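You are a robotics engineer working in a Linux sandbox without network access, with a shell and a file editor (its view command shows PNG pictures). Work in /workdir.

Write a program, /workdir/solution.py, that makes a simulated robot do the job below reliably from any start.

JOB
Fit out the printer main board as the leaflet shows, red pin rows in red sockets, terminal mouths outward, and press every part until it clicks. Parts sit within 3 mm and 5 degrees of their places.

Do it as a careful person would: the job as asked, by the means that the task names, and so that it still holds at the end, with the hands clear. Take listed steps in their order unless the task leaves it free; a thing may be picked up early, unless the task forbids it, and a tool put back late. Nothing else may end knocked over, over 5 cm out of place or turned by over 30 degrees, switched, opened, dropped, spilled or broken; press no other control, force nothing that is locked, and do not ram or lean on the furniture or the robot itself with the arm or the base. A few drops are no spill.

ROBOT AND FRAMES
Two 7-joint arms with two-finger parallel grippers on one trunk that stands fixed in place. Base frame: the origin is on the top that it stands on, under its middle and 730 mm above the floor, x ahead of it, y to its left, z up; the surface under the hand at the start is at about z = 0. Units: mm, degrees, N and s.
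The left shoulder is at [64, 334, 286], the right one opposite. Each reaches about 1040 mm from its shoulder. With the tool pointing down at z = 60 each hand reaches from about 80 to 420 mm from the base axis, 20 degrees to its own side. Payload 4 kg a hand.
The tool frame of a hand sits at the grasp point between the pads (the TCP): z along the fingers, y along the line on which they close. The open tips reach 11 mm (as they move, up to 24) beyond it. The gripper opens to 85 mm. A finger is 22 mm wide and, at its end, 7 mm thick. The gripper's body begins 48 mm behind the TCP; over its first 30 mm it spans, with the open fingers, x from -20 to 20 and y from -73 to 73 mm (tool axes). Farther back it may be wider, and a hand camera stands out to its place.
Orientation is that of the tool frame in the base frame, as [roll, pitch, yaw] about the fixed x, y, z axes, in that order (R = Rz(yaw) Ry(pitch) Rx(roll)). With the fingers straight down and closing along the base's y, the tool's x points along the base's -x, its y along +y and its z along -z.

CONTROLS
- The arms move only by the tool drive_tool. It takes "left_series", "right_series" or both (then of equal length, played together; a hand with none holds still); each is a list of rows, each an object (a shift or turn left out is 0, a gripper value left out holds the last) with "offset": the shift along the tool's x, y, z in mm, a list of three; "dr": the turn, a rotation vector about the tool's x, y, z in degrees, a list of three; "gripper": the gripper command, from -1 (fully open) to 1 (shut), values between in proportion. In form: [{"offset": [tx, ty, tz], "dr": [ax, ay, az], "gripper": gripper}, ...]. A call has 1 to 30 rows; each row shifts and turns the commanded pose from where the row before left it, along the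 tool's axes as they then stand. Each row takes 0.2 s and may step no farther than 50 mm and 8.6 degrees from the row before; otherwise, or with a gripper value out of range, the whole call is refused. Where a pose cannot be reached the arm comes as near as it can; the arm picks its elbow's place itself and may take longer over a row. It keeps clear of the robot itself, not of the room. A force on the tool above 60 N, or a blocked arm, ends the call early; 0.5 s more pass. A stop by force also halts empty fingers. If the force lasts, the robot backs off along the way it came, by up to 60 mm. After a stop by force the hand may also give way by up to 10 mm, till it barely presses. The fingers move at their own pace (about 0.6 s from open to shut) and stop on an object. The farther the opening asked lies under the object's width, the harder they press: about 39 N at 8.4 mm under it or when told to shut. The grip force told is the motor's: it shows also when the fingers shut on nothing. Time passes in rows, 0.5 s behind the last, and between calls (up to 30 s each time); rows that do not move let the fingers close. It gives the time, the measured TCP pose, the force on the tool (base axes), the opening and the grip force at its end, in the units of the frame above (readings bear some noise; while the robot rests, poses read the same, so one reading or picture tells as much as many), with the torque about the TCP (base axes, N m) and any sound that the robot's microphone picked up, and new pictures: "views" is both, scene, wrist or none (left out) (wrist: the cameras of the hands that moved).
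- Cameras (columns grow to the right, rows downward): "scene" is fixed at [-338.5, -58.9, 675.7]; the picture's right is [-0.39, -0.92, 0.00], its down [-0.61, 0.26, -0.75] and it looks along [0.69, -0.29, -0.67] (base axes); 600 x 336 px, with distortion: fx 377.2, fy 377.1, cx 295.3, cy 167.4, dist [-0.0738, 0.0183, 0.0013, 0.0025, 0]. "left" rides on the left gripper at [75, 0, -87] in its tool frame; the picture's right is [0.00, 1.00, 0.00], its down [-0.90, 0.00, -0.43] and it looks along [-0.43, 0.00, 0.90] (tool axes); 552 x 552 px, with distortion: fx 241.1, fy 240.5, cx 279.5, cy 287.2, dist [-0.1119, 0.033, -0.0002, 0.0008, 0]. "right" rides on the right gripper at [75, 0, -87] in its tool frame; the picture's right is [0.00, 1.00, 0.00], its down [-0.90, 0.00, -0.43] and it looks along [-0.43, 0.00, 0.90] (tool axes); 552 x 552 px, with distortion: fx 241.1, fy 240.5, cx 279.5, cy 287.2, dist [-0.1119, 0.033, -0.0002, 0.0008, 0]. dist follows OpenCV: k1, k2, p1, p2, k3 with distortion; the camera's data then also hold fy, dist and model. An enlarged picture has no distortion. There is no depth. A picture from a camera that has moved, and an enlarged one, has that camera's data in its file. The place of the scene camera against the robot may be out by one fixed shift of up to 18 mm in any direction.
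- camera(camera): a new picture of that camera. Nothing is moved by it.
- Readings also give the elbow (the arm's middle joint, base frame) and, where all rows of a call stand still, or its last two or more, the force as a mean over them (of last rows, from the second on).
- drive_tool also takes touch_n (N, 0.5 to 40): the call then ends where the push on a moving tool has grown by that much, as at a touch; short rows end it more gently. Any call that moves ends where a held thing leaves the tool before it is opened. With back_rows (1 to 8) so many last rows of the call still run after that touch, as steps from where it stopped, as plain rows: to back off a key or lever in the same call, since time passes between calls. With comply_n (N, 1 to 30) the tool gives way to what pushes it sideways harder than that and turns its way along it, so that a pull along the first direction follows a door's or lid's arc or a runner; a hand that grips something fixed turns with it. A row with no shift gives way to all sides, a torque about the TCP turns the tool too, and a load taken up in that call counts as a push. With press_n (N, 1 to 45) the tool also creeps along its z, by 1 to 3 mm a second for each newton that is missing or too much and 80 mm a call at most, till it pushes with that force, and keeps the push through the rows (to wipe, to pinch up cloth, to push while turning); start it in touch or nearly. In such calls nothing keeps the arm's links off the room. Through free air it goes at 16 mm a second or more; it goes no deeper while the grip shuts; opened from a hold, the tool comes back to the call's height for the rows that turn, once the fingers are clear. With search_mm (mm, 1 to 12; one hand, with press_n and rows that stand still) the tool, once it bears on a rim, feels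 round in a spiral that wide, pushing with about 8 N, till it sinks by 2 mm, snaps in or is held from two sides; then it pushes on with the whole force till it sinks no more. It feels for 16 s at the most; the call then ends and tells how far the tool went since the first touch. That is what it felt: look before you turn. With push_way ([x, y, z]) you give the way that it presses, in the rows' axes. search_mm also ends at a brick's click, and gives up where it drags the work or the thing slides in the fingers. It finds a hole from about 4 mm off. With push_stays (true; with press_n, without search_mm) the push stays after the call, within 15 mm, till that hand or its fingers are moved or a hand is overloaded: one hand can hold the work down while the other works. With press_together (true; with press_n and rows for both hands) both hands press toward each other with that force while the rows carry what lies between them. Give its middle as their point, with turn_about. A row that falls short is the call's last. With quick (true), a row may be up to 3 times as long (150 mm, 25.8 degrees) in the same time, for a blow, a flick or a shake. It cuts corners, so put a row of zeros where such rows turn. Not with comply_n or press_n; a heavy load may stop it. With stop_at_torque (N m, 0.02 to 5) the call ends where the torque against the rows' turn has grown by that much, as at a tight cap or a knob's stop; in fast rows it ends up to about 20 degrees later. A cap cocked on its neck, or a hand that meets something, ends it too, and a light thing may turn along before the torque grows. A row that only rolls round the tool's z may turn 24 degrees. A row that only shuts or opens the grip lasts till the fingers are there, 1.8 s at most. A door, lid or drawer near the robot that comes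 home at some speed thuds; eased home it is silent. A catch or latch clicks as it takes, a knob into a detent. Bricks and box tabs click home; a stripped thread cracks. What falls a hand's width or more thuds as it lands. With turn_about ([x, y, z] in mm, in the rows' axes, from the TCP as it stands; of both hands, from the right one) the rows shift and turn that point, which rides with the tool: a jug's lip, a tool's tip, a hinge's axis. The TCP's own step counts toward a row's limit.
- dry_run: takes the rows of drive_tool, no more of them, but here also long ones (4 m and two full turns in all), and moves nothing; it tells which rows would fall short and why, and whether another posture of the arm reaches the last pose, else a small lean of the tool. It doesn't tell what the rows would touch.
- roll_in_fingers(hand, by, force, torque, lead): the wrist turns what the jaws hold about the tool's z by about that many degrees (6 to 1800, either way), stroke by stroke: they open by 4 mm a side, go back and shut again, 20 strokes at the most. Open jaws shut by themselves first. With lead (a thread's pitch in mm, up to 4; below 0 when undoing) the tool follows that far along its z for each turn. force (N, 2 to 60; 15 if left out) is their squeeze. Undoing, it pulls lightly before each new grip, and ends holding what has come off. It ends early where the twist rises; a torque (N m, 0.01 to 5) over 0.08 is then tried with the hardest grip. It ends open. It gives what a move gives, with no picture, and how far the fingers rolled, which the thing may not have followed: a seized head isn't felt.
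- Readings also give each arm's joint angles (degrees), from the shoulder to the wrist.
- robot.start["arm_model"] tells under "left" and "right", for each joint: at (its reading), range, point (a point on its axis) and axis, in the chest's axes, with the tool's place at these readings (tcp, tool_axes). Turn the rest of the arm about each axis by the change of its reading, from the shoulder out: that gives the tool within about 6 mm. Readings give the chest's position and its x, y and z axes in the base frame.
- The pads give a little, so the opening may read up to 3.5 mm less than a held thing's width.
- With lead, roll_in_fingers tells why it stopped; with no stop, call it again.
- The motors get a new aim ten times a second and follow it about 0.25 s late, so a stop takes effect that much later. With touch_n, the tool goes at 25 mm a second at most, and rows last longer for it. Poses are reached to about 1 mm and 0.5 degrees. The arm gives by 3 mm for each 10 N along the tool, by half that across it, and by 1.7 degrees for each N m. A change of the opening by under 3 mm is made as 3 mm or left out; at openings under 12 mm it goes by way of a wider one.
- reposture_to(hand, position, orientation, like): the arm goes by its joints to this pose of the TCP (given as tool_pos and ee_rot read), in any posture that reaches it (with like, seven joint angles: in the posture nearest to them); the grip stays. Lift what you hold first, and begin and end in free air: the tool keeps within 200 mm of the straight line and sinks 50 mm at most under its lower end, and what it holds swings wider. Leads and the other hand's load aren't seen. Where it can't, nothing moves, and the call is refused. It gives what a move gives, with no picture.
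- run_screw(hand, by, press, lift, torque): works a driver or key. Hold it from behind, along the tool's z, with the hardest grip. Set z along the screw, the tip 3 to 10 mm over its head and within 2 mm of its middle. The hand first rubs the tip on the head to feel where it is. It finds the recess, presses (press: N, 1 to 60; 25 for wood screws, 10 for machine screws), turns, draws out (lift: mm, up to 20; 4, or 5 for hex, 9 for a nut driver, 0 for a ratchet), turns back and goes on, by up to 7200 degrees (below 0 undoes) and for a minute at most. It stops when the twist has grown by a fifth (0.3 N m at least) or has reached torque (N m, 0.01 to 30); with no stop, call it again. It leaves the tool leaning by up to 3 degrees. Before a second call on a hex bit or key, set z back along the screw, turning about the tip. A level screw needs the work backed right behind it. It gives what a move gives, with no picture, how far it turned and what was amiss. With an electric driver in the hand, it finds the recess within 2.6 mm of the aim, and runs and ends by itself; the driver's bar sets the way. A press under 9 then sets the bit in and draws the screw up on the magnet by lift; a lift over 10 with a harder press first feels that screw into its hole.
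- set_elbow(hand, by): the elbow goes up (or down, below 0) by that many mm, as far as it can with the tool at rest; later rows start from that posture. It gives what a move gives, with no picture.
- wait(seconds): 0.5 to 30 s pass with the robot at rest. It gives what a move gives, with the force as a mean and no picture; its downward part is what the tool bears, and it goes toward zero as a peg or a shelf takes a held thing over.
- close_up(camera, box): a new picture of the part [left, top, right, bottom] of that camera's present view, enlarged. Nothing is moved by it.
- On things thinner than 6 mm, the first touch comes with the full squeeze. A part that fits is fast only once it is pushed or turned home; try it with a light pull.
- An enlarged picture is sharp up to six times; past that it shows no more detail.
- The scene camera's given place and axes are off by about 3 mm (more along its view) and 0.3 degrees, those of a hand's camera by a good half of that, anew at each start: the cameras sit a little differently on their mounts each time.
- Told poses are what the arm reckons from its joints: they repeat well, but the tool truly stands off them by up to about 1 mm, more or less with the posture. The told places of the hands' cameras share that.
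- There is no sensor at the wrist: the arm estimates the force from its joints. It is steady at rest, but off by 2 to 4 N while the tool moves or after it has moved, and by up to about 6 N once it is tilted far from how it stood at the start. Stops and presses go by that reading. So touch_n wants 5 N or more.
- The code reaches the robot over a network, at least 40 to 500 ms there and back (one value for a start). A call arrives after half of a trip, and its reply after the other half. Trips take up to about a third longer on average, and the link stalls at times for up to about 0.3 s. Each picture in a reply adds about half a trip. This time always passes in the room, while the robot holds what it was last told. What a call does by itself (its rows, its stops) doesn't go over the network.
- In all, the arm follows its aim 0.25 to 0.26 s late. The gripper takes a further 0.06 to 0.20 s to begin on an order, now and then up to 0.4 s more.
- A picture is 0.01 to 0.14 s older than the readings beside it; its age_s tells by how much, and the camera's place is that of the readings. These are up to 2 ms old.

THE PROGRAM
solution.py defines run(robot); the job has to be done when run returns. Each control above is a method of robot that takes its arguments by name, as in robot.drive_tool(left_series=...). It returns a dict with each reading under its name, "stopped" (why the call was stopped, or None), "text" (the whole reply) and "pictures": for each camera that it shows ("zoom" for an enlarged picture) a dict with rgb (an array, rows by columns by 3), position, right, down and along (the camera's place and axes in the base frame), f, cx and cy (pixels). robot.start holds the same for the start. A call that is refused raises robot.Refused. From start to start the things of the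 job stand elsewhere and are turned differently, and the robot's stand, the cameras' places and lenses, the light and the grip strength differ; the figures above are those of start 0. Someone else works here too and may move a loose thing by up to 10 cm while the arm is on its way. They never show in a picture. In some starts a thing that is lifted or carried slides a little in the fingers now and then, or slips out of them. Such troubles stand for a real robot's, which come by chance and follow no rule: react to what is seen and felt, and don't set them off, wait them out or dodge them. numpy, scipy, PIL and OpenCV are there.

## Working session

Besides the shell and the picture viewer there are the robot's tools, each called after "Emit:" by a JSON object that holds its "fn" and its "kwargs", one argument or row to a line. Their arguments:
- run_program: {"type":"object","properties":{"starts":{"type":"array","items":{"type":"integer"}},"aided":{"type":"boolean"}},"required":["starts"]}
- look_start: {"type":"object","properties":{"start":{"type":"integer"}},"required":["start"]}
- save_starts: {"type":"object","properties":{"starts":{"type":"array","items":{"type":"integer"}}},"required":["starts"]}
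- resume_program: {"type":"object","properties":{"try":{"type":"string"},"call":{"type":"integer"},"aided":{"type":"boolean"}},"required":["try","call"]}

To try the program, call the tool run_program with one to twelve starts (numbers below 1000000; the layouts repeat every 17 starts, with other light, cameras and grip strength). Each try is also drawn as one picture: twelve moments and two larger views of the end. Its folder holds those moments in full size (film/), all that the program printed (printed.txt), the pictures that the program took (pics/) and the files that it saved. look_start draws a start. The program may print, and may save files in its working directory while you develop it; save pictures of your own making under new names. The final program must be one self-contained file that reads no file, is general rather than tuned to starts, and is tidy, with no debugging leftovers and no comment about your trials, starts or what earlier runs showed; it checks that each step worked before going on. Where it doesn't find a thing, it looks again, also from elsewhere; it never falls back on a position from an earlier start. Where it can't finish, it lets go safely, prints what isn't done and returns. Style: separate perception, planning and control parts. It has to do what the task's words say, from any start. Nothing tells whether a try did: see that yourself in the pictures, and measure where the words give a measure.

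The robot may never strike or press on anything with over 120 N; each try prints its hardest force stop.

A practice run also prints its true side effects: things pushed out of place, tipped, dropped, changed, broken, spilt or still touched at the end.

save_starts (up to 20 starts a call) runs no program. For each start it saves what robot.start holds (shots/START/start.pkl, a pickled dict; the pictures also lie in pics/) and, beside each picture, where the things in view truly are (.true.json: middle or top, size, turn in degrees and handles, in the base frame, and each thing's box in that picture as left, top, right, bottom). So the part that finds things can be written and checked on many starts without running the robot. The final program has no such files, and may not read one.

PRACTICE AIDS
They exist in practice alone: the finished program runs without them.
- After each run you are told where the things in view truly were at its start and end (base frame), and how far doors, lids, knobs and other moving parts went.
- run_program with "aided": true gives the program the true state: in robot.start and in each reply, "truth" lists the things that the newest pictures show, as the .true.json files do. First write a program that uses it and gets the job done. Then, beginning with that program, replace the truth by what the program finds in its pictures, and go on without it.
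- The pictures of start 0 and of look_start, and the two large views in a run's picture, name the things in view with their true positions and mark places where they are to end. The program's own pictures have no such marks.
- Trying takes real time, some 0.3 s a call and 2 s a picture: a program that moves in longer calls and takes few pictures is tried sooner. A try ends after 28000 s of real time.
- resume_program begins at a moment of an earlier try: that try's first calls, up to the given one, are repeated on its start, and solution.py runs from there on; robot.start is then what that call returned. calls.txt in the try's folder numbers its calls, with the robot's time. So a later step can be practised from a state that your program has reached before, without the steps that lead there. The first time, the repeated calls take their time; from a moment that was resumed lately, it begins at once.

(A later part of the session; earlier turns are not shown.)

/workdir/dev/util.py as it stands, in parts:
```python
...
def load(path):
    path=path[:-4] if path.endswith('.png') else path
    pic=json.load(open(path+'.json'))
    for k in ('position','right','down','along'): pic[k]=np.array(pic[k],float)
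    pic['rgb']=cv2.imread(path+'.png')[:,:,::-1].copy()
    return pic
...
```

```bash
cd /workdir; cat src/80_handler.py src/90_job.py
```

```text
# ======================================================================
# Control: handling one part
# ======================================================================

PUSH_IN_GRIP, PUSH_WITH_TIPS = 48.0, 52.0
TIGHT_GAP = 1.3         # by which each pad backs off from a part in a tight seat
NUDGES = ((0, 0), (0, 0), (-0.9, 0), (0.9, 0), (0, -0.9), (0, 0.9))     # along the pads and across, for one try after another
# how far things are commonly off: in mm along three axes, and by how many degrees they are tipped and turned
ON_BENCH, IN_SEAT = (2, 2, 0.6, 1, 4), (0.3, 0.3, 5, 2, 1)
IN_FINGERS, PUSHED_IN_FINGERS = (0.6, 1.2, 0.5, 1, 1), (3, 0.7, 0.5, 1, 4)


class Handler:
    """Carries out transfers, and checks each of their steps."""

    def __init__(self, crew, scout):
        self.crew, self.scout, self.world, self.link = crew, scout, crew.world, crew.link

    def carry_out(self, transfer, regrip):
        """Carry out a transfer. If asked, a part that has slid in the fingers is left to be taken anew."""
        arm, passed = transfer.arm, [transfer.pick.posture]
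        self.come_to(transfer)
        if isinstance(transfer, (Sweep, Drag)):
            return self.slide_along(transfer)
        try:
            self.take(transfer)
            for q in transfer.way:
                arm.swing(q)
                passed.append(q)
            if transfer.seat:
                self.insert(transfer, regrip)
            else:
                self.set_down(transfer)
        except Setback as setback:
            arm.withdraw()
            if arm.held:
                self.put_back(transfer, passed)
            raise Setback(str(setback), *setback.astray, transfer.part)

    def sight(self, thing, T, view, axes, sway, steps=None):
        others = self.world.solids(thing, self.world.the(WORK_BOARD))
        others = others[others.distances(apply(T, thing.kind.shape.middle))[0] < thing.kind.shape.radius + 60]
        seen = track(thing.kind, T, view, axes, sway, others, steps)
        if seen.as_expected and votes_for_way_round(thing.kind, seen.pose, [view], others) < 0:
            raise Setback(f"the {thing.kind.name} faces the other way", thing)
        return seen

    def confirm(self, thing, view):
        """Refresh the pose of a thing that lies still."""
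        seen = self.sight(thing, thing.pose, view, np.eye(3), ON_BENCH)
        if not seen.as_expected or seen.support < 0.35 and thing in self.world.loose():
            raise Setback(f"the {thing.kind.name} is not where it was", thing)
        self.world.put(thing, seen.pose)

    def look_at(self, arm, thing):
        """Refresh a thing's pose by a picture from where an arm stands, or from elsewhere if it is hidden from there."""
        place, radius = thing.middle, thing.kind.shape.radius + 14
        hidden = is_hidden(thing, arm.pose, arm.opening, self.world.obstacles(thing))
        self.confirm(thing, self.crew.look(place, radius, 150, slant=15) if hidden else self.crew.picture(arm, place, radius))

    def measure_hold(self, arm, view, pushed=False):
        """Refresh the pose in which the fingers hold their part; tells whether it shows as it was taken.

        Down at a seat, after a push, the part is in deep shadow: there only a clear sight of it counts.
        """
        if not arm.has_hold:
            raise Setback(f"the {arm.held.kind.name} is no longer in the fingers")
        sway = PUSHED_IN_FINGERS if pushed else IN_FINGERS
        seen = self.sight(arm.held, view.tool @ arm.grasp, view, view.tool[:3, [2, 0, 1]], sway)
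        if not (seen.credible if pushed else seen.as_expected):
            return False
        arm.hold, arm.held.pose = inverse(view.tool) @ seen.pose, seen.pose
        step = step_between(arm.grasp, arm.hold, arm.held.kind.shape.middle)
        slid = np.linalg.norm(step[:3]) > 1.8 or angle_between(arm.grasp, arm.hold) > 5
        if slid:
            arm.grasp = arm.hold
        return not slid

    def has_room(self, transfer, tool):
        """Whether hand and arm fit in at the put, with the tool at another pose than planned."""
        arm = transfer.arm
        q, obstacles = arm.reach.follow(arm.posture, tool), self.crew.obstacles(arm, transfer.part)
        return (q is not None and arm.reach.slack(q[None], obstacles)[0] > -TRAVEL_MARGIN
                and transfer.grip.hand(False).at(tool).clearances(obstacles).min() > -1.2)

    def come_to(self, transfer):
        """Bring the hand above the part, opened just enough, and see that the part is still there."""
        arm, opening = transfer.arm, transfer.grip.opening
        if arm.opening > opening + 3:
            arm.set_opening(opening)
        self.crew.travel(arm, transfer.pick.posture)
        if abs(arm.opening - opening) > 1:
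            arm.set_opening(opening)
        self.look_at(arm, transfer.part)
        if np.abs(arm.posture - transfer.pick.posture).max() > np.radians(8):
            self.crew.travel(arm, transfer.pick.posture)

    def take(self, transfer):
        arm, part, grip = transfer.arm, transfer.part, transfer.grip
        tool = part.pose @ grip.tool
        arm.approach(transfer.pick, tool)
        if distance_between(arm.pose, tool) > 3:
            raise Setback(f"something is in the way to the {part.kind.name}", self.world.the(BOARD))
        arm.set_opening(0)
        if not arm.has_hold or arm.opening > grip.width + 2.5 or grip.square and arm.opening < grip.width - 4.5:
            arm.set_opening(grip.opening)
            raise Setback(f"the fingers did not close on the {part.kind.name}")
        arm.held, arm.grasp = part, grip.squeezed(inverse(arm.pose) @ part.pose, part.kind.shape.middle)
        arm.hold = arm.grasp
        self.draw_out(arm)
        if not arm.withdraw():
            raise Setback(f"the {part.kind.name} did not come up with the fingers")

    def draw_out(self, arm):
        """Draw a part that was taken at the leaflet's foot away from there, as its pins may be caught under the sheet."""
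        if arm.held.solid.clearances(self.world.leaflet).min() < 0:
            away = -self.world.leaflet.rotation[-1, :, 1]
            poses = (moved(arm.aim, length * away + 0.7 * Z) for length in (10, 7, 4))
            free = next((T for T in poses if arm.body().at(T).clearances(self.world.solids(arm.held)).min() > 1), None)
            if free is not None:
                arm.slide(free, 2, touch_n=GUARD)

    def let_go(self, arm):
        """Open the fingers, wide of all of the part if there is room for that, and take them up."""
        part, arm.held = arm.held, None
        part.pose = arm.pose @ arm.hold
        narrow = arm.opening + 2 * SIDE_GAP + 1
        wide = max(2 * np.abs(part.kind.solid.at(arm.hold).corners()[:, 1]).max() + 2 * SIDE_GAP, narrow)
        roomy = wide < narrow + 10 and finger_boxes(narrow, wide).at(arm.pose).clearances(self.world.obstacles(part)).min() > 0.5
        arm.set_opening(wide if roomy else narrow)
        arm.withdraw()

    def slip_out(self, arm, width, aside):
        """Let go of a part in a tight seat: the fingers barely open, and move aside from the neighbour before they rise."""
        arm.held.pose, arm.held = arm.pose @ arm.hold, None
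        arm.set_opening(width + 2 * TIGHT_GAP)
        arm.slide(moved(arm.aim, TIGHT_GAP / 2 * aside))
        arm.withdraw()
        arm.set_opening(width + 3 * SIDE_GAP)

    def lower(self, arm, stop, tool):
        """Bring the held part down toward a tool pose until it bears on something, and leave it there."""
        if arm.approach(stop, tool, 6):
            arm.slide(moved(arm.aim, -14 * Z), 1, touch_n=TOUCH)
        self.let_go(arm)

    def put_back(self, transfer, passed):
        """After a setback, take the part back the way it came, unless the fingers have lost it."""
        arm = transfer.arm
        arm.set_opening(0)
        if arm.has_hold:
            with contextlib.suppress(Setback):
                for q in reversed(passed):
                    if np.abs(q - arm.posture).max() > np.radians(3):
                        arm.swing(q)
                self.lower(arm, transfer.pick, transfer.pick.tool)
        if arm.held:
            self.leave(arm)

    def leave(self, arm):
        """Leave whatever the fingers hold on what lies below them."""
        arm.set_opening(0)
        if arm.has_hold:
            depth = arm.body().at(arm.aim).corners()[:, 2].min()
            arm.stop = Stop(moved(arm.aim, -depth * Z), Z, depth, arm.posture, 0)
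            arm.slide(moved(arm.aim, -(depth + 8) * Z), 3, touch_n=TOUCH)
        self.let_go(arm)

    def set_down(self, transfer):
        arm, part, tool = transfer.arm, transfer.part, transfer.put.tool
        if transfer.grip.square:
            part.pose = arm.pose @ arm.hold
            if not self.measure_hold(arm, self.crew.picture(arm, part.middle, part.kind.shape.radius + 12)):
                corrected = transfer.goal @ inverse(arm.hold)
                tool = corrected if self.has_room(transfer, corrected) else tool
        self.lower(arm, transfer.put, tool)
        part.pose = self.world.fallen(part.kind, part.pose)
        self.look_at(arm, part)

    def sweep(self, transfer, tool):
        """Push a part along from the side, and take the fingers off it again; tells whether they got down beside it."""
        arm, end = transfer.arm, transfer.put.tool
        if not arm.approach(transfer.pick, moved(tool, (end - tool)[2, 3] * Z)):
            return False
        way = unit((end - arm.aim)[:3, 3])
        arm.slide(moved(end, SWEEP_GAP * way), 2.5, touch_n=GUARD)
        arm.slide(moved(arm.aim, -SWEEP_GAP * way))
        return True

    def drag(self, transfer, tool):
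        """Draw a part along under the finger tips; tells whether they got down onto it."""
        arm, end = transfer.arm, transfer.put.tool
        if not (arm.approach(transfer.pick, tool, 6) and arm.slide(moved(tool, -6 * Z), 1, touch_n=TOUCH)):
            return False
        arm.slide(moved(end, (arm.aim - end)[2, 3] * Z), 2.5, press_n=TOUCH + 1, push_way=(-end[2, :3]).tolist())
        return True

    def slide_along(self, transfer):
        """Sweep or drag a part, and see that it has come along."""
        arm, part, before = transfer.arm, transfer.part, transfer.part.pose
        if (self.sweep if isinstance(transfer, Sweep) else self.drag)(transfer, part.pose @ transfer.grip.tool):
            part.pose = transfer.goal
        arm.withdraw()
        self.look_at(arm, part)
        if distance_between(before, part.pose) < 2 and angle_between(before, part.pose) < 8:
            raise Setback(f"the {part.kind.name} did not come along with the finger tips")

    def picture_at_seat(self, arm, place, part, carrier):
        return self.crew.picture(arm, place, max(part.kind.shape.radius + 20, min(carrier.kind.shape.radius, 55)))

    def picture_of_both(self, transfer, place):
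        """One picture of the held part and of a place on its carrier."""
        arm, part, carrier = transfer.arm, transfer.part, transfer.carrier
        part.pose = arm.pose @ arm.hold
        return self.picture_at_seat(arm, (part.middle + apply(carrier.pose, place[:3, 3])) / 2, part, carrier)

    def line_up(self, transfer, place, regrip):
        """The tool pose that has the held part at a place on its carrier."""
        view = self.picture_of_both(transfer, place)
        self.confirm(transfer.carrier, view)
        if not self.measure_hold(transfer.arm, view) and regrip:
            raise Setback(f"the {transfer.part.kind.name} does not show in the fingers as it was taken")
        tool = transfer.carrier.pose @ place @ inverse(transfer.arm.hold)
        if not self.has_room(transfer, tool):
            raise Setback(f"there is no room to put the {transfer.part.kind.name} in as it is held")
        return tool

    def height(self, transfer, place):
        """How far the held part is above a place on its carrier, as the arm reckons."""
        return (inverse(transfer.carrier.pose @ place) @ transfer.arm.pose @ transfer.arm.hold)[2, 3]

    def back_off(self, transfer, place):
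        """Take the held part up from its seat's mouth. If it is caught there and lifts its carrier, put both down and let go."""
        arm, low = transfer.arm, transfer.arm.aim
        arm.withdraw()
        try:
            self.confirm(transfer.carrier, self.picture_of_both(transfer, place))
        except Setback:
            self.lower(arm, transfer.put, low)
            raise

    def check_entry(self, transfer, place):
        """A part that has given way to a push without a snap may as well have missed its seat, or slid in the fingers."""
        part, view = transfer.part, self.picture_of_both(transfer, place)
        with contextlib.suppress(Setback):
            self.confirm(transfer.carrier, view)
        self.measure_hold(transfer.arm, view, pushed=True)
        aside, height = misplacement(part.kind, inverse(transfer.carrier.pose @ place) @ part.pose)
        if aside > 2.5 or height > transfer.seat.depth - 1:
            self.back_off(transfer, place)
            raise Setback(f"the {part.kind.name} has missed its seat")

    def enter(self, transfer, place, regrip):
        """Bring the held part down until it has gone some way into its seat."""
        arm, seat, way, snaps = transfer.arm, transfer.seat, transfer.put.way, self.link.snaps
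        across = transfer.grip.hold[1, :3]
        for tries, nudge in enumerate(NUDGES):
            tool = self.line_up(transfer, place @ shift(*np.dot(nudge, (np.cross(Z, across), across))), regrip)
            if arm.approach(transfer.put, tool, seat.depth + 12):
                arm.slide(moved(tool, -7 * way), 1, touch_n=TOUCH)
            touched = self.height(transfer, place)
            if touched < 0.62 * seat.depth:
                return
            if touched < seat.depth + 2.5:
                arm.push(-way, min(seat.entry + 3 * tries, PUSH_IN_GRIP), 3)
            if self.link.snaps > snaps:
                return
            if self.height(transfer, place) < min(touched, seat.depth) - 1.5:
                return self.check_entry(transfer, place)
            self.back_off(transfer, place)
        raise Setback(f"the {seat.kind.name} does not go into its seat")

    def insert(self, transfer, regrip):
        """Put the held part into its seat, push it home if the grip can do that, and see that it is all the way in."""
        arm, carrier = transfer.arm, transfer.carrier
        place, snaps = inverse(carrier.pose) @ transfer.goal, self.link.snaps
        self.enter(transfer, place, regrip)
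        for _ in range(2):
            if self.link.snaps == snaps:
                arm.push(-transfer.put.way, PUSH_IN_GRIP, max(self.height(transfer, place), 0) + 3)
            if self.link.snaps == snaps:
                self.check_entry(transfer, place)
        if transfer.seat.tight:
            self.slip_out(arm, transfer.grip.width, carrier.pose[:3, 0])
        else:
            self.let_go(arm)
        self.drive_home(transfer.seat, transfer.part, place, snaps, arm)

    def drive_home(self, seat, part, place, snaps, arm=None):
        """See that a part which stands in its seat has snapped home, or else press it with the finger tips.

        An arm that has just let go of it can see it from where it is.
        """
        carrier, points = self.world.the(seat.carrier), part.kind.press_points * 2
        arm = arm or self.press(seat, part, points[0], seat.depth)
        for point in (*points, None):
            height = self.inspect(arm, part, carrier, place)
            if abs(height) < (3 if self.link.snaps > snaps else 1 if point is None else 0):
                return self.world.note_home(seat, part, place)
            if point is None or not -3 < height < seat.depth - 1:
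                raise Setback(f"the {part.kind.name} is not home in its seat", part)
            arm = self.press(seat, part, point, height)

    def inspect(self, arm, part, carrier, place):
        """How far above home a part is that stands free in its seat."""
        view = self.picture_at_seat(arm, apply(carrier.pose @ place, part.kind.shape.middle), part, carrier)
        try:
            self.confirm(carrier, view)
        except Setback:
            self.scout.find_board()
            view = self.crew.look(apply(carrier.pose @ place, part.kind.shape.middle), part.kind.shape.radius + 40, 170, slant=15)
            self.confirm(carrier, view)
        home = carrier.pose @ place
        seen = self.sight(part, home, view, home[:3, :3], IN_SEAT, [height * Z for height in (0, 2.5, 5)])
        if not seen.as_expected:
            raise Setback(f"the {part.kind.name} did not stay in its seat", part)
        part.pose = seen.pose
        return misplacement(part.kind, inverse(home) @ part.pose)[1]

    def press(self, seat, part, point, height):
        """Press a part home with the tips of the shut fingers; gives the arm that did."""
        found = Planner(self.crew, seat).press_stop(part, point)
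        if not found:
            raise Setback(f"there is no room to press the {part.kind.name}")
        arm, stop = found
        arm.set_opening(0)
        self.crew.travel(arm, stop.posture)
        if arm.approach(stop, stop.tool, 6):
            arm.slide(moved(stop.tool, -8 * stop.way), 1, touch_n=TOUCH)
            arm.push(-stop.way, PUSH_WITH_TIPS, max(height, 0) + 5)
        arm.withdraw()
        arm.set_opening(40)
        return arm


# ======================================================================
# Control: the job
# ======================================================================

MOST_TRANSFERS, MOST_SETBACKS = 40, 20       # for one seat


class Fitter:
    """Goes through the leaflet's steps, and makes up for setbacks."""

    def __init__(self, robot):
        self.world = World()
        self.crew = Crew(robot, self.world)
        self.scout = Scout(self.crew)
        self.handler = Handler(self.crew, self.scout)

    def is_filled(self, seat):
        return any(thing.seat is seat for thing in self.world.things)

    def plan(self, seat, failures):
        """The next transfer toward filling a seat, with the widest margins that allow one."""
        self.world.settle()
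        for leeway in (0.0, 1.5, 3.0):
            self.world.leeway = leeway
            transfer = Planner(self.crew, seat, failures).next_transfer()
            if transfer:
                return transfer
        raise Setback(f"there is no way to take the {seat.kind.name}", *self.world.loose(seat.kind))

    def fill(self, seat):
        """Bring a part into a seat, by as many transfers as that takes."""
        failures, setbacks, presses, snaps = [], 0, 0, self.crew.link.snaps
        for _ in range(MOST_TRANSFERS):
            transfer = None
            try:
                if not (self.scout.provide(seat.kind) or self.scout.provide(seat.kind)):
                    print(f"No {seat.kind.name} shows.")
                    return
                home, begun = (self.world.standing_in(seat, highest) for highest in (2.5, seat.depth - 1))
                if home and self.crew.link.snaps > snaps:
                    self.world.note_home(seat, *home)
                elif begun and presses < 2:
                    presses += 1
                    self.handler.drive_home(seat, *begun, snaps)
                else:
                    transfer = self.plan(seat, failures)
                    self.handler.carry_out(transfer, regrip=setbacks < 3)
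            except Setback as setback:
                print(f"Setback: {setback}.")
                self.scout.note_astray(setback.astray)
                failures, setbacks = failures + [transfer] * bool(transfer), setbacks + 1
            if self.is_filled(seat) or setbacks == MOST_SETBACKS:
                return

    def survey(self):
        for arm in self.crew.arms.values():
            self.crew.rise(arm)
        for aside in ((0, 0), (-20, 20), (-30, -10)):
            try:
                self.scout.begin(aside)
                return True
            except Setback as setback:
                print(f"Setback: {setback}.")
        return False

    def fit_out(self):
        """Fill the seats in the leaflet's order, as far as that can be done."""
        for seat in STEPS if self.survey() else ():
            self.fill(seat)
            if not self.is_filled(seat):
                return

    def finish(self):
        """Let go of anything that is still held, take the hands away and say what isn't done."""
        for arm in self.crew.arms.values():
            with contextlib.suppress(Setback):
                if arm.held:
                    self.handler.leave(arm)
                self.crew.park(arm)
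        left_out = [seat.kind.name for seat in STEPS if not self.is_filled(seat)]
        print(f"Not fitted: {', '.join(left_out)}." if left_out else "All parts are fitted.")


def run(robot):
    fitter = Fitter(robot)
    try:
        fitter.fit_out()
    except Exception as error:
        print(f"Stopped early: {error!r}.")
    fitter.finish()
```

```bash
cd /workdir; cat src/30_world.py; cat dev/t81.py; cat src/70_scout.py
```

```text
# ======================================================================
# Perception: what is known of the bench
# ======================================================================

LOOSE_THINGS_TOP = 36.0


class Thing:
    """A thing of a known kind at a known pose."""

    def __init__(self, kind, pose):
        self.kind, self.pose = kind, pose
        self.seat = None            # the seat that it has been put into

    @property
    def middle(self):
        return apply(self.pose, self.kind.shape.middle)

    @property
    def solid(self):
        return self.kind.solid.at(self.pose)


class World:
    """The things found so far, and the room that is kept clear of for want of a closer look."""

    def __init__(self):
        self.room = cell_boxes() + Boxes.spanning([(-2000, 2000, -2000, 2000, -50, 0)])
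        self.unexplored = Boxes.spanning([(-900, 900, -900, 900, 0, 100), (220, 900, -900, 900, 0, SURVEY_HEIGHT - 50)])
        self.leaflet = Boxes()
        self.leeway = 0.0           # by which the margins of the leaflet and the work board are cut, if there is no other way
        self.things = []

    def all(self, kind):
        return [thing for thing in self.things if thing.kind is kind]

    def the(self, kind):
        return next(iter(self.all(kind)), None)

    def loose(self, *kinds):
        """The parts that are still to be fitted, or those of some kinds."""
        return [thing for thing in self.things if thing.kind in (kinds or KIT) and not thing.seat]

    @contextlib.contextmanager
    def supposing(self, part, pose):
        """For planning ahead: as if a part lay elsewhere."""
        real, part.pose = part.pose, pose
        yield
        part.pose = real

    def standing_in(self, seat, highest):
        """A loose part that is at its place in a seat and no higher above it than given, with its pose on the carrier."""
        for part, place in itertools.product(self.loose(seat.kind), seat.poses):
            aside, height = misplacement(seat.kind, inverse(self.the(seat.carrier).pose @ place) @ part.pose)
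            if aside < 2.5 and -2.5 < height < highest:
                return part, place
        return None

    def note_home(self, seat, part, place):
        part.pose, part.seat = self.the(seat.carrier).pose @ place, seat

    def missing(self):
        return {kind for kind in KIT if len(self.all(kind)) < KIT.count(kind)}

    def put(self, thing, pose):
        """Note where a thing is; what is seated on it goes along."""
        for rider in self.things:
            if rider.seat and rider.seat.carrier is thing.kind:
                self.put(rider, pose @ inverse(thing.pose) @ rider.pose)
        thing.pose = pose
        if thing not in self.things:
            self.things.append(thing)

    def solids(self, *without):
        return sum((thing.solid for thing in self.things if thing not in without), Boxes())

    def lookalikes(self, colours):
        """The known things, but of the large ones, on which a part may have fallen, only the pieces of some colours."""
        large = [thing for thing in self.things if thing.kind in (BOARD, BRIDGE)]
        return sum((thing.kind.shape.boxes[np.isin(thing.kind.shape.colours, colours)].at(thing.pose) for thing in large),
                   self.solids(self.the(WORK_BOARD), *large))

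    def margin(self, thing):
        """What is added to a thing for all that is not known exactly; none can be spared between the two fuses."""
        if thing.seat and thing.kind is RED_FUSE and self.loose(YELLOW_FUSE):
            return -SIDE_GAP - 0.5, -1.0, -1.5
        return (1.5 - self.leeway, 1.5 - self.leeway, 0) if thing.kind is WORK_BOARD else 0.8

    def obstacles(self, *without):
        fixed = self.room + self.leaflet.grown(-self.leeway)
        return sum((thing.solid.grown(self.margin(thing)) for thing in self.things if thing not in without), fixed)

    def level_under(self, points):
        """The height of the bench, or of the work board on it, under each point."""
        local = apply(inverse(self.the(WORK_BOARD).pose), points)
        return WORK_BOARD_SIZE[2] * np.all(np.abs(local[..., :2]) < np.array(WORK_BOARD_SIZE[:2]) / 2, axis=-1)

    def fallen(self, kind, T):
        """The pose in which a part comes to lie that is let go of at the pose T."""
        flat = laid_flat(kind, T)
        corners = kind.shape.boxes.at(flat).corners()
        return moved(flat, (self.level_under(corners.mean(axis=0)) - corners[:, 2].min()) * Z)

    def settled(self, kind, T):
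        """A seen pose, laid exactly on one of the kind's sides and on a level of the bench if it nearly is."""
        flat = laid_flat(kind, T)
        if np.radians(angle_between(flat, T)) * kind.shape.radius > 1.6:
            return T
        lowest = kind.shape.boxes.at(flat).corners()[:, 2].min()
        level = min((0, WORK_BOARD_SIZE[2]), key=lambda z: abs(z - lowest))
        return moved(flat, (level - lowest) * Z) if abs(level - lowest) < 3 else flat

    def settle(self):
        for part in self.loose():
            part.pose = self.settled(part.kind, part.pose)


def misplacement(kind, T):
    """For a part at the pose T in its seat's frame: how far its lower corners are beside their places, and above them."""
    corners = np.array(list(itertools.product((-1, 1), (-1, 1), [0]))) * kind.shape.high
    off = apply(T, corners) - corners
    return np.linalg.norm(off[:, :2], axis=1).max(), max(T[2, 3], off[:, 2].max() - 1)


def laid_flat(kind, T):
    """A pose, tipped about the thing's middle onto the nearest of its sides."""
    middle = apply(T, kind.shape.middle)
    sides = [*kind.rests, *(side for side in kind.unsteady if T[2, :3] @ side > 0.95)]
    up = max((T[:3, :3] @ side for side in sides), key=lambda way: way[2])
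    return shift(*middle) @ frame(aligning(up, Z)) @ shift(*-middle) @ T
from top import *
from kp import *
import re
H=pickle.load(open('hard.pkl','rb')); ims=[]
for i in map(int,sys.argv[1:]):
    run,s,x,l=H[i]; w,seat=planworld(x); c=Crew(Fake(s%17),w); t0=time.time(); t=Planner(c,seat).next_transfer(); print(i,run,s,t and desc(t),'%.0fs'%(time.time()-t0),flush=True)
    im=top(w,apply(inverse(BENCH),t.part.middle),75,420,t.grip.hand(True)[:4].at([t.pick.tool,t.put.tool])+t.part.kind.solid.at(t.goal)); cv2.putText(im,desc(t),(30,16),0,0.45,(0,0,0),1); ims.append(im)
tile(ims,3,420)


# ======================================================================
# Control: looking for things
# ======================================================================

BENCH_PLACES = [on_bench(u, v, 15) for v, way in ((120, 1), (-110, -1)) for u in range(110, 700, 170)[::way]]


class Scout:
    """Takes the cameras round and keeps the world up to date."""

    def __init__(self, crew):
        self.crew, self.world = crew, crew.world
        self.astray = []            # things that are not where they were last seen

    def from_station(self, hand, station, targets, radius):
        arm = self.crew.arms[hand]
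        T = frame(pointing_down(225), on_bench(*station, SURVEY_HEIGHT + 10))
        postures, _ = arm.reach.postures(T, self.crew.obstacles(arm) + self.world.unexplored, arm.posture)
        if not len(postures):
            raise Setback("there is no posture for a view from above")
        self.crew.travel(arm, postures[0])
        return [self.crew.picture(arm, on_bench(*target), radius) for target in targets]

    def overview(self, aside):
        """Four pictures of the whole bench from above, a pair of the leaflet, and one of the scene."""
        views = self.from_station("right", aside + (540, -10), [(540, -40, 10), (330, -40, 10)], 220)
        pair = self.from_station("left", aside + (360, 100), [(380, 220, 100)], 290)
        scene = self.crew.scene()
        pair += self.from_station("left", aside + (250, 70), [(380, 220, 100)], 290)
        views += self.from_station("left", aside + (190, -10), [(150, -40, 10), (380, -40, 10)], 220)
        return views, pair, scene

    def find_fixtures(self, views, pair, scene):
        """Find the leaflet and the work board in an overview, with the cameras as they are known by now."""
        for view in views + pair:
            view.correct(self.crew.arms[view.hand].mount_error)
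        leaflet, agreement = find_leaflet(pair)
        work_board, share = find_work_board(views)
        if agreement < 0.3 or share < 0.2:
            raise Setback("the leaflet or the work board does not show")
        self.crew.watch = LeafletWatch(along_foot(leaflet, views + pair), scene)
        self.world.leaflet = leaflet_boxes(self.crew.watch.pose)
        self.world.put(self.world.the(WORK_BOARD) or Thing(WORK_BOARD, work_board), work_board)

    def leads(self, views, colour, closely=False):
        """Patches of a colour that nothing known accounts for; those on top of the large things count only if asked."""
        things = (self.world.lookalikes([colour, GREEN] if colour == LIME else [colour]) if closely
                  else self.world.solids(self.world.the(WORK_BOARD)))
        return [lead for view in views for lead in find_leads(view, cell_boxes() + self.world.leaflet + things.grown(3), colour)]

    def calibrate(self, arm, place):
        """Find the main board near a place, and from it how the arm's camera sits on its mount."""
        views, board, arm.mount_error = [], self.world.the(BOARD), np.eye(4)
        for distance, slant in ((220, 25), (260, 35), (190, 40), (220, 10), (200, 30), (240, 20)):
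            views.append(self.crew.look(place, 95, distance, views, [arm], slant))
            if len(views) >= 4:
                error, fit = calibrate(views, (board or recognise(BOARD, views, place)).pose)
                if fit.support > 0.28:
                    arm.mount_error = error
                    self.world.put(board or Thing(BOARD, fit.pose), self.world.settled(BOARD, fit.pose))
                    return
        raise Setback("the main board is not where it seemed to be")

    def begin(self, aside):
        """Get to know the bench and both cameras, and find the parts; the first views are taken aside by so much."""
        views, pair, scene = self.overview(np.array(aside))
        self.find_fixtures(views, pair, scene)
        place = densest_place(self.leads(views, RED))
        if place is None:
            raise Setback("the main board does not show")
        self.world.unexplored = Boxes.spanning([(-900, 900, -900, 900, 0, 75)])
        self.calibrate(self.crew.arms["left"], place)
        self.world.unexplored = Boxes.spanning([(-900, 900, -900, 900, 0, LOOSE_THINGS_TOP)])
        self.calibrate(self.crew.arms["right"], self.world.the(BOARD).middle - 10 * Z)
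        self.find_fixtures(views, pair, scene)
        self.follow_leads(views)

    def examine(self, place, kinds, closely=False):
        """Look at a place from several sides, and note the part of one of these kinds that is there, if any."""
        views, large, normal = [], BRIDGE in kinds, None
        others = (self.world.lookalikes([mark for kind in kinds for mark in kind.marks]) if closely
                  else self.world.solids(self.world.the(WORK_BOARD)))
        while len(views) < 4:
            try:
                views.append(self.crew.look(place, 105 if large else 38, 220 if large else 165, views, normal=normal))
            except Setback:
                break
            if len(views) < 2:
                continue
            best = max((recognise(kind, views, place, others) for kind in kinds), key=lambda sighting: sighting.merit)
            if best.credible and (len(views) == 4 or best.clear and (best.sure or len(views) == 3)):
                self.world.put(Thing(best.kind, best.pose), self.world.settled(best.kind, best.pose))
                return True
            if best.match < 0.45 or best.support < 0.07 * len(views):
                break
            place, normal = apply(best.pose, best.kind.shape.middle), None if best.clear else best.pose[:3, 1]
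        return False

    def follow_leads(self, views, closely=False, in_vain=()):
        """Examine what shows in some views until no part is missing; gives the leads that came to nothing."""
        def kinds_for(lead):
            return [kind for kind in CUES[lead.colour]
                    if kind in self.world.missing() and (kind is BRIDGE) == (lead.colour == ORANGE and lead.area > 900)]

        in_vain, most = list(in_vain), len(in_vain) + 3 * len(views)
        while self.world.missing() and len(in_vain) < most:
            tries = {colour: sum(old.colour == colour for old in in_vain) for colour in CUES if self.world.missing() & set(CUES[colour])}
            leads = (lead for colour in sorted(tries, key=tries.get)
                     for lead in sorted(self.leads(views, colour, closely), key=lambda lead: -lead.strength)
                     if kinds_for(lead) and all(old.colour != colour or np.linalg.norm(old.place - lead.place) > 12 for old in in_vain))
            lead = next(leads, None)
            if lead is None:
                break
            if not self.examine(lead.place, kinds_for(lead), closely):
                in_vain.append(lead)
        return in_vain

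    def search(self, kind, places, slant):
        """Look over one place after another until no part of a kind is missing."""
        in_vain = []
        for place in places:
            if kind in self.world.missing():
                with contextlib.suppress(Setback):
                    in_vain = self.follow_leads([self.crew.look(place, 160, 280, slant=slant)], True, in_vain)

    def find_part(self, part):
        """Look for a part where it went astray, and around there."""
        place = np.append(part.middle[:2], min(part.middle[2], 30))
        self.search(part.kind, [place], 10)
        if part.kind in self.world.missing():
            self.examine(place, [part.kind], True)
        self.search(part.kind, sorted(BENCH_PLACES, key=lambda other: np.linalg.norm(other - place))[:4], 15)

    def find_board(self):
        """Find the main board anew, with all that is fitted on it."""
        board, views = self.world.the(BOARD), []
        for distance in (300, 260, 230):
            views.append(self.crew.look(board.middle, 190, distance, views, slant=15))
        riders = sum((thing.solid for thing in self.world.things if thing.seat), Boxes()).at(inverse(board.pose))
        seen = find_shifted(BOARD, board.pose, views, riders)
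        if not seen.as_expected:
            seen = recognise(BOARD, views, board.middle)
        if not seen.as_expected:
            raise Setback("the main board does not show", board)
        self.world.put(board, self.world.settled(BOARD, seen.pose))

    def note_astray(self, things):
        for thing in dict.fromkeys(things):
            if thing in self.world.loose():
                self.world.things.remove(thing)
            self.astray.append(thing)

    def provide(self, kind):
        """Find again what has gone astray, and tell whether a loose part of a kind could be found."""
        while self.astray:
            thing = self.astray.pop(0)
            if thing not in self.world.things:
                self.find_part(thing)
            else:
                self.find_board()
        for slant in (10, 35):
            if not self.world.loose(kind):
                self.search(kind, BENCH_PLACES, slant)
        self.crew.mind_leaflet()
        return bool(self.world.loose(kind))
```

```bash
cd /workdir; ls runs/027* | head -50; ls runs/ | tail -30
```

```text
runs/027_start1020:
calls.txt
film
film.png
pics
printed.txt
solution.py

runs/027_start1022:
calls.txt
film
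film.png
pics
printed.txt
solution.py

runs/027_start1023:
calls.txt
film
film.png
pics
printed.txt
solution.py

runs/027_start1024:
calls.txt
film
film.png
pics
printed.txt
solution.py

runs/027_start1026:
calls.txt
film
film.png
pics
printed.txt
solution.py

runs/027_start1027:
calls.txt
film
film.png
pics
printed.txt
solution.py

runs/027_start1028:
calls.txt
025_start66
025_start67
026_start69
026_start71
026_start72
026_start73
026_start75
026_start77
026_start78
026_start79
026_start80
026_start81
026_start83
026_start84
027_start1020
027_start1022
027_start1023
027_start1024
027_start1026
027_start1027
027_start1028
027_start1031
027_start1033
027_start1034
027_start1035
027_start1036
028_start1
028_start11
028_start3
028_start4
```

```bash
cd /workdir; cat runs/027_start1034/printed.txt; wc -l runs/027_start1034/calls.txt; head -c 1500 runs/027_start1034/calls.txt; ls runs/027_start1034/pics | wc -l; ls runs/027_start1034/pics | head; for d in runs/027_*; do echo $d; cat $d/printed.txt | cut -c1-120; done
```

```text
Setback: the main board is not where it was.
Setback: the red fuse is not where it was.
Setback: the red fuse is not where it was.
Setback: the red fuse is not where it was.
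Setback: the red fuse is not where it was.
All parts are fitted.
757 runs/027_start1034/calls.txt
1 0.9 s drive_tool
2 2.6 s drive_tool
3 3.6 s drive_tool
4 4.7 s drive_tool
5 7.8 s reposture_to
6 10.6 s reposture_to
7 14.3 s reposture_to
8 16.5 s reposture_to
9 16.9 s close_up
10 17.2 s close_up
11 20.2 s reposture_to
12 21.2 s reposture_to
13 23.3 s reposture_to
14 27.2 s reposture_to
15 28.8 s reposture_to
16 29.0 s close_up
17 29.3 s camera
18 31.5 s reposture_to
19 31.8 s close_up
20 33.4 s reposture_to
21 33.6 s close_up
22 34.1 s close_up
23 38.9 s camera
24 41.4 s reposture_to
25 41.6 s close_up
26 48.5 s reposture_to
27 48.8 s close_up
28 52.4 s reposture_to
29 52.6 s close_up
30 57.3 s reposture_to
31 57.5 s close_up
32 87.8 s camera
33 94.0 s reposture_to
34 97.6 s reposture_to
35 101.8 s reposture_to
36 104.2 s reposture_to
37 104.4 s close_up
38 111.3 s reposture_to
39 111.5 s close_up
40 114.2 s reposture_to
41 114.5 s close_up
42 123.2 s reposture_to
43 123.3 s close_up
44 128.3 s camera
45 131.7 s reposture_to
46 131.9 s close_up
47 139.3 s reposture_to
48 139.5 s close_up
49 143.4 s camera
50 147.0 s reposture_to
51 147.2 s close_up
52 150.1 s reposture_to
53 153.5 s reposture_to
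54 153.7 s close_up
55 157.7 s camera
56 160.3 s reposture_to
57 163.9 s reposture_to
58 164.2 s close_up
59 166.7 s reposture_to
60 167.0 s close_up
61 168.5 s camera
62 170.9 s reposture_to
63 171.2 s close_up
64 174.3 s reposture_to
65 174.6 s close_up
66 175.8 s camera
67 178.7 s reposture_to
68 179.8 s reposture_to
69 180.1 s close_up
70 187.3 s reposture_to
71 187.6 s close414
000_left.json
000_left.png
000_right.json
000_right.png
000_scene.json
000_scene.png
011_zoom.json
011_zoom.png
012_zoom.json
012_zoom.png
runs/027_start1020
Setback: a move of the left arm ended early: stopped (left hand): the held thing left the tool.
Setback: a move of the left arm ended early: stopped (left hand): the held thing left the tool.
Setback: the fan does not show in the fingers as it was taken.
Setback: the fan does not show in the fingers as it was taken.
All parts are fitted.
runs/027_start1022
Setback: the stepper driver is not where it was.
Setback: a move of the left arm ended early: stopped (left hand): the held thing left the tool.
Setback: a move of the left arm ended early: stopped (left hand): the held thing left the tool.
Setback: the radio module is not where it was.
Setback: the yellow fuse is not where it was.
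Setback: a move of the right arm ended early: stopped (right hand): the held thing left the tool.
All parts are fitted.
runs/027_start1023
Setback: a move of the left arm ended early: stopped (left hand): the held thing left the tool.
Setback: the yellow fuse did not come along with the finger tips.
Setback: the yellow fuse did not come along with the finger tips.
Setback: the yellow fuse did not come along with the finger tips.
Setback: the yellow fuse did not come along with the finger tips.
Setback: the yellow fuse did not come along with the finger tips.
Setback: the yellow fuse did not come along with the finger tips.
Setback: the yellow fuse did not come along with the finger tips.
Setback: the yellow fuse did not come along with the finger tips.
Setback: the yellow fuse did not come along with the finger tips.
Setback: the yellow fuse did not come along with the finger tips.
Setback: the yellow fuse did not come along with the finger tips.
Setback: the yellow fuse did not come along with the finger tips.
Not fitted: yellow fuse, green terminal, orange terminal, fan bridge, fan.
runs/027_start1024
Setback: the red fuse is not where it was.
All parts are fitted.
runs/027_start1026
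All parts are fitted.
runs/027_start1027
All parts are fitted.
runs/027_start1028
All parts are fitted.
runs/027_start1031
All parts are fitted.
runs/027_start1033
Setback: a move of the left arm ended early: stopped (left hand): the held thing left the tool.
Setback: a move of the left arm ended early: stopped (left hand): the held thing left the tool.
All parts are fitted.
runs/027_start1034
Setback: the main board is not where it was.
Setback: the red fuse is not where it was.
Setback: the red fuse is not where it was.
Setback: the red fuse is not where it was.
Setback: the red fuse is not where it was.
All parts are fitted.
runs/027_start1035
Setback: the red fuse did not come along with the finger tips.
Setback: the red fuse did not come along with the finger tips.
Setback: the red fuse did not come along with the finger tips.
Setback: the red fuse did not come along with the finger tips.
Setback: the red fuse did not come along with the finger tips.
All parts are fitted.
runs/027_start1036
All parts are fitted.
```

```bash
cd /workdir/runs/027_start1034; ls pics | grep scene.png | tr '\n' ' '; python3 - <<'E'
import glob,json,numpy as np,cv2
fs=sorted(glob.glob('pics/*_scene.png'))
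print(len(fs))
j=json.load(open(fs[3].replace('.png','.json'))); print(j)
ims=[cv2.imread(f) for f in fs[:24]]
for f,i in zip(fs,ims): cv2.putText(i,f[5:8],(5,20),0,0.6,(0,0,255),2)
rows=[np.hstack([cv2.resize(i,(450,252)) for i in ims[k:k+4]]) for k in range(0,len(ims)-3,4)]
cv2.imwrite('/workdir/v/s1034.png',np.vstack(rows))
E
```

```text
000_scene.png 021_scene.png 027_scene.png 038_scene.png 054_scene.png 060_scene.png 067_scene.png 074_scene.png 079_scene.png 086_scene.png 093_scene.png 098_scene.png 104_scene.png 109_scene.png 114_scene.png 121_scene.png 130_scene.png 159_scene.png 182_scene.png 189_scene.png 192_scene.png 197_scene.png 202_scene.png 225_scene.png 244_scene.png 269_scene.png 285_scene.png 305_scene.png 328_scene.png 345_scene.png 366_scene.png 390_scene.png 406_scene.png 426_scene.png 448_scene.png 472_scene.png 475_scene.png 484_scene.png 487_scene.png 490_scene.png 495_scene.png 497_scene.png 506_scene.png 509_scene.png 512_scene.png 517_scene.png 519_scene.png 528_scene.png 531_scene.png 534_scene.png 539_scene.png 558_scene.png 562_scene.png 565_scene.png 570_scene.png 591_scene.png 611_scene.png 627_scene.png 654_scene.png 674_scene.png 696_scene.png 715_scene.png 737_scene.png 765_scene.png 64
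{'position': [-265.0, -83.2, 756.3], 'right': [-0.2078, -0.9782, 0.0], 'down': [-0.7405, 0.1573, -0.6534], 'along': [0.6391, -0.1358, -0.757], 'f': 422.1, 'cx': 295.3, 'cy': 167.4, 'fy': 422.0, 'dist': [-0.0738, 0.0183, 0.0013, 0.0025, 0], 'model': 'radial', 'age_s': 0.028}
```

View /workdir/v/s1034.png

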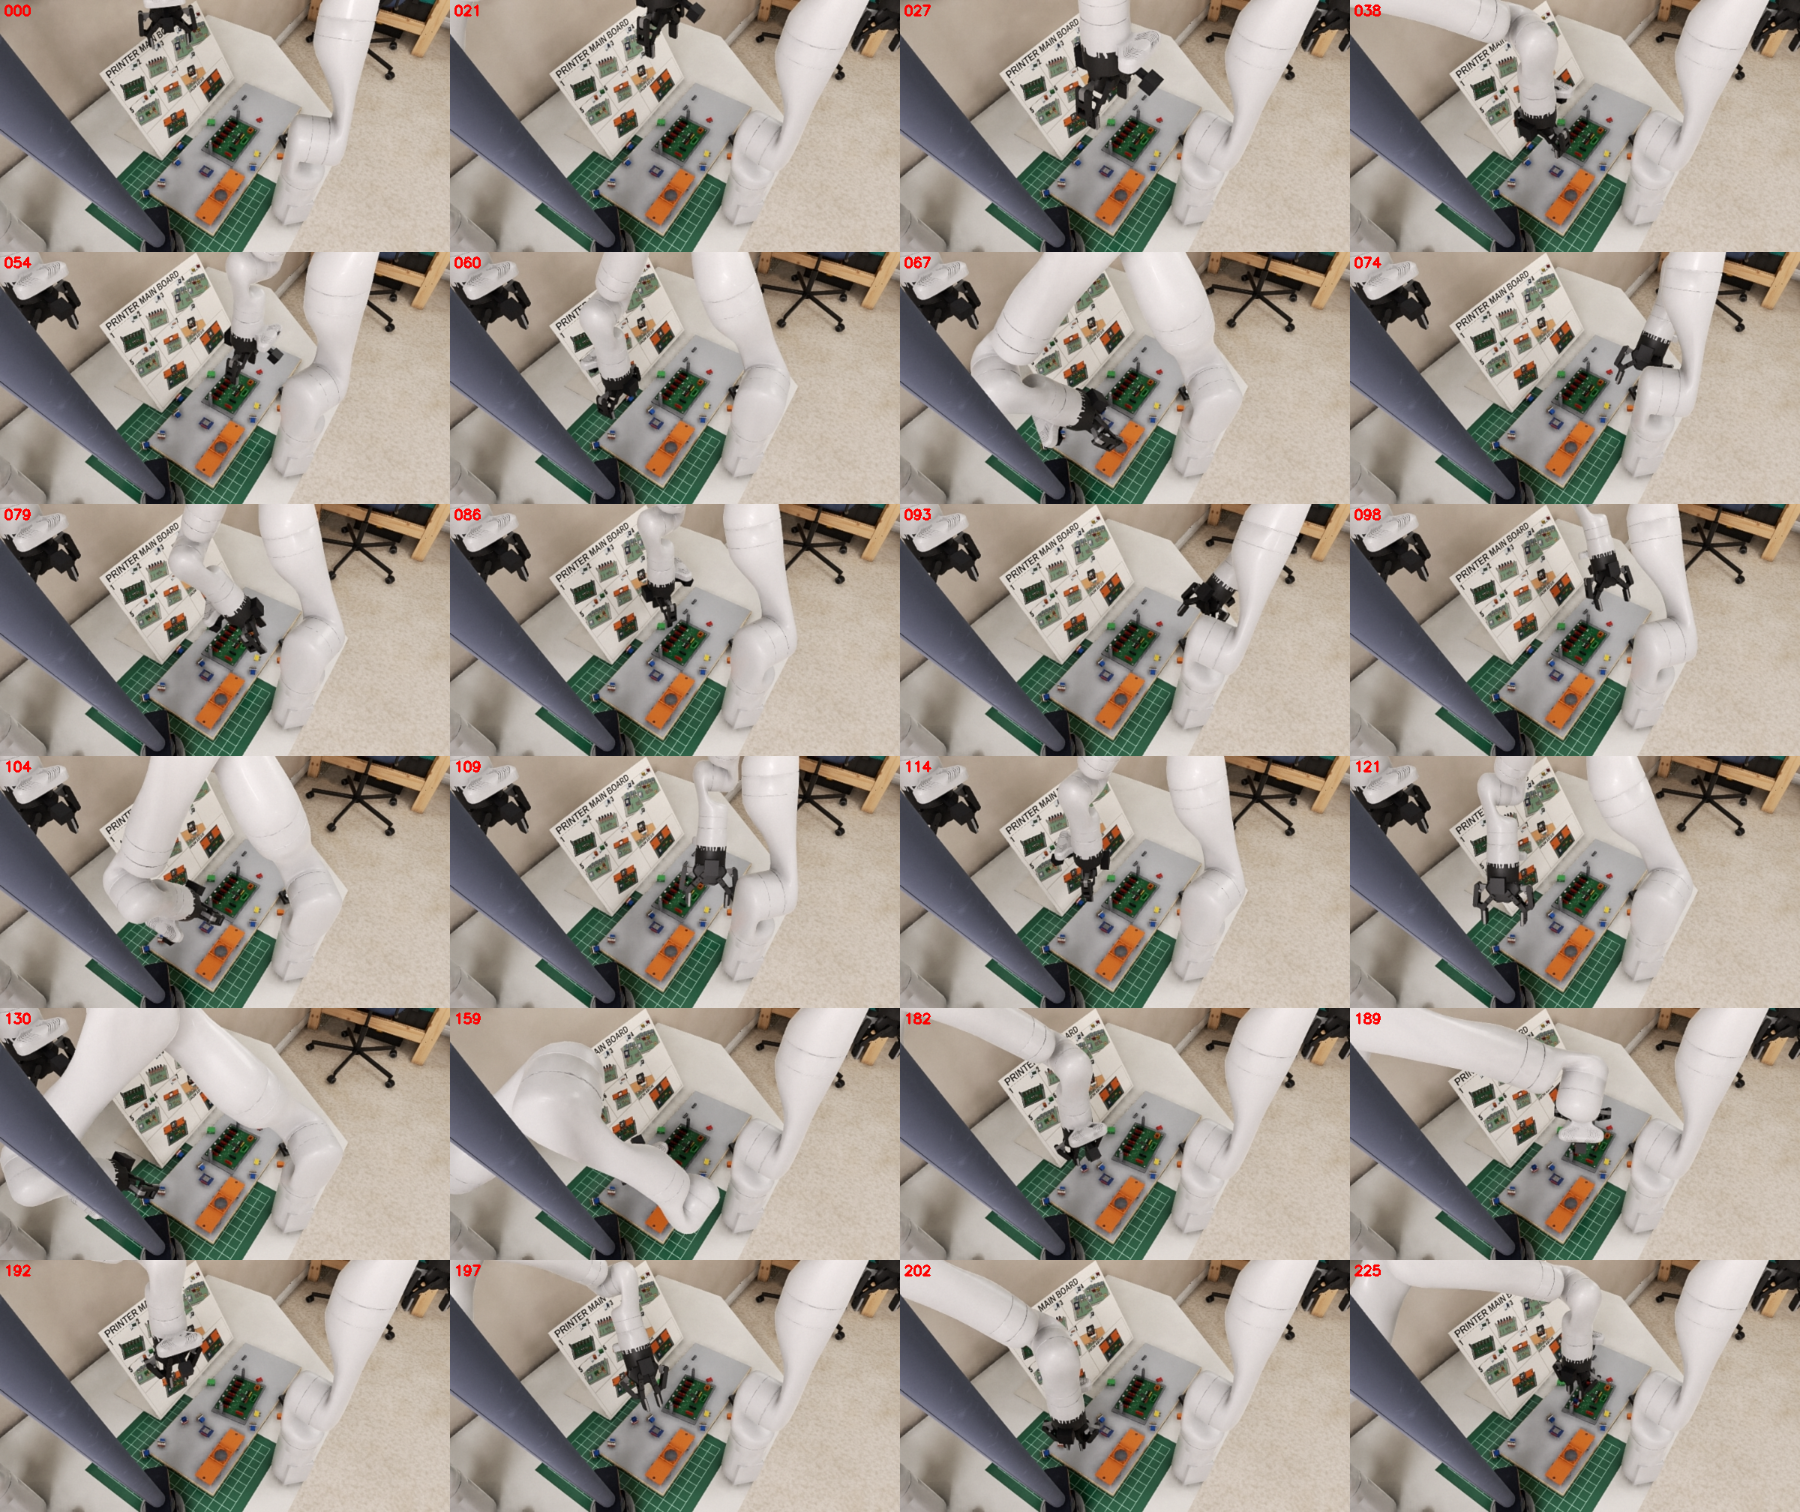

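```bash
cd /workdir/runs/027_start1034; sed -n 122,182p calls.txt | tr '\n' ';'; python3 - <<'E'
import glob,json,numpy as np,cv2
fs=[f for f in sorted(glob.glob('pics/*.png')) if 128<=int(f[5:8])<=185]
print(fs)
ims=[]
for f in fs:
    i=cv2.imread(f)
    if 'scene' in f: i=i[100:300,200:440]
    i=cv2.resize(i,(420,400)); cv2.putText(i,f[5:8],(5,20),0,0.6,(0,0,255),2); ims.append(i)
while len(ims)%4: ims.append(ims[0]*0)
cv2.imwrite('/workdir/v/s1034.png',np.vstack([np.hstack(ims[k:k+4]) for k in range(0,len(ims),4)]))
E
```

```text
122 312.7 s reposture_to;123 317.5 s reposture_to;124 327.1 s reposture_to;125 327.3 s close_up;126 328.5 s drive_tool;127 331.9 s drive_tool;128 333.0 s drive_tool;129 335.1 s drive_tool;130 340.3 s reposture_to;131 345.5 s reposture_to;132 345.8 s close_up;133 347.0 s drive_tool;134 349.5 s drive_tool;135 352.6 s drive_tool;136 353.8 s drive_tool;137 355.8 s drive_tool;138 355.9 s close_up;139 356.6 s camera;140 361.3 s reposture_to;141 365.5 s reposture_to;142 365.7 s close_up;143 367.1 s drive_tool;144 369.5 s drive_tool;145 370.8 s drive_tool;146 372.4 s drive_tool;147 374.5 s reposture_to;148 377.0 s reposture_to;149 378.2 s reposture_to;150 378.4 s close_up;151 379.8 s drive_tool;152 380.7 s reposture_to;153 381.9 s reposture_to;154 384.2 s reposture_to;155 386.5 s reposture_to;156 387.4 s drive_tool;157 389.6 s drive_tool;158 392.5 s drive_tool;159 393.7 s drive_tool;160 395.2 s drive_tool;161 395.4 s camera;162 399.4 s reposture_to;163 399.6 s close_up;164 402.7 s reposture_to;165 402.9 s close_up;166 406.6 s reposture_to;167 406.8 s close_up;168 414.8 s camera;169 420.6 s reposture_to;170 420.8 s close_up;171 421.3 s camera;172 423.8 s reposture_to;173 424.0 s close_up;174 432.9 s reposture_to;175 433.1 s close_up;176 435.6 s camera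;177 438.4 s reposture_to;178 438.6 s close_up;179 442.7 s reposture_to;180 442.9 s close_up;181 445.2 s camera;182 447.7 s reposture_to;['pics/129_zoom.png', 'pics/130_scene.png', 'pics/143_zoom.png', 'pics/151_zoom.png', 'pics/158_zoom.png', 'pics/159_scene.png', 'pics/162_zoom.png', 'pics/171_zoom.png', 'pics/182_scene.png', 'pics/184_zoom.png']
```

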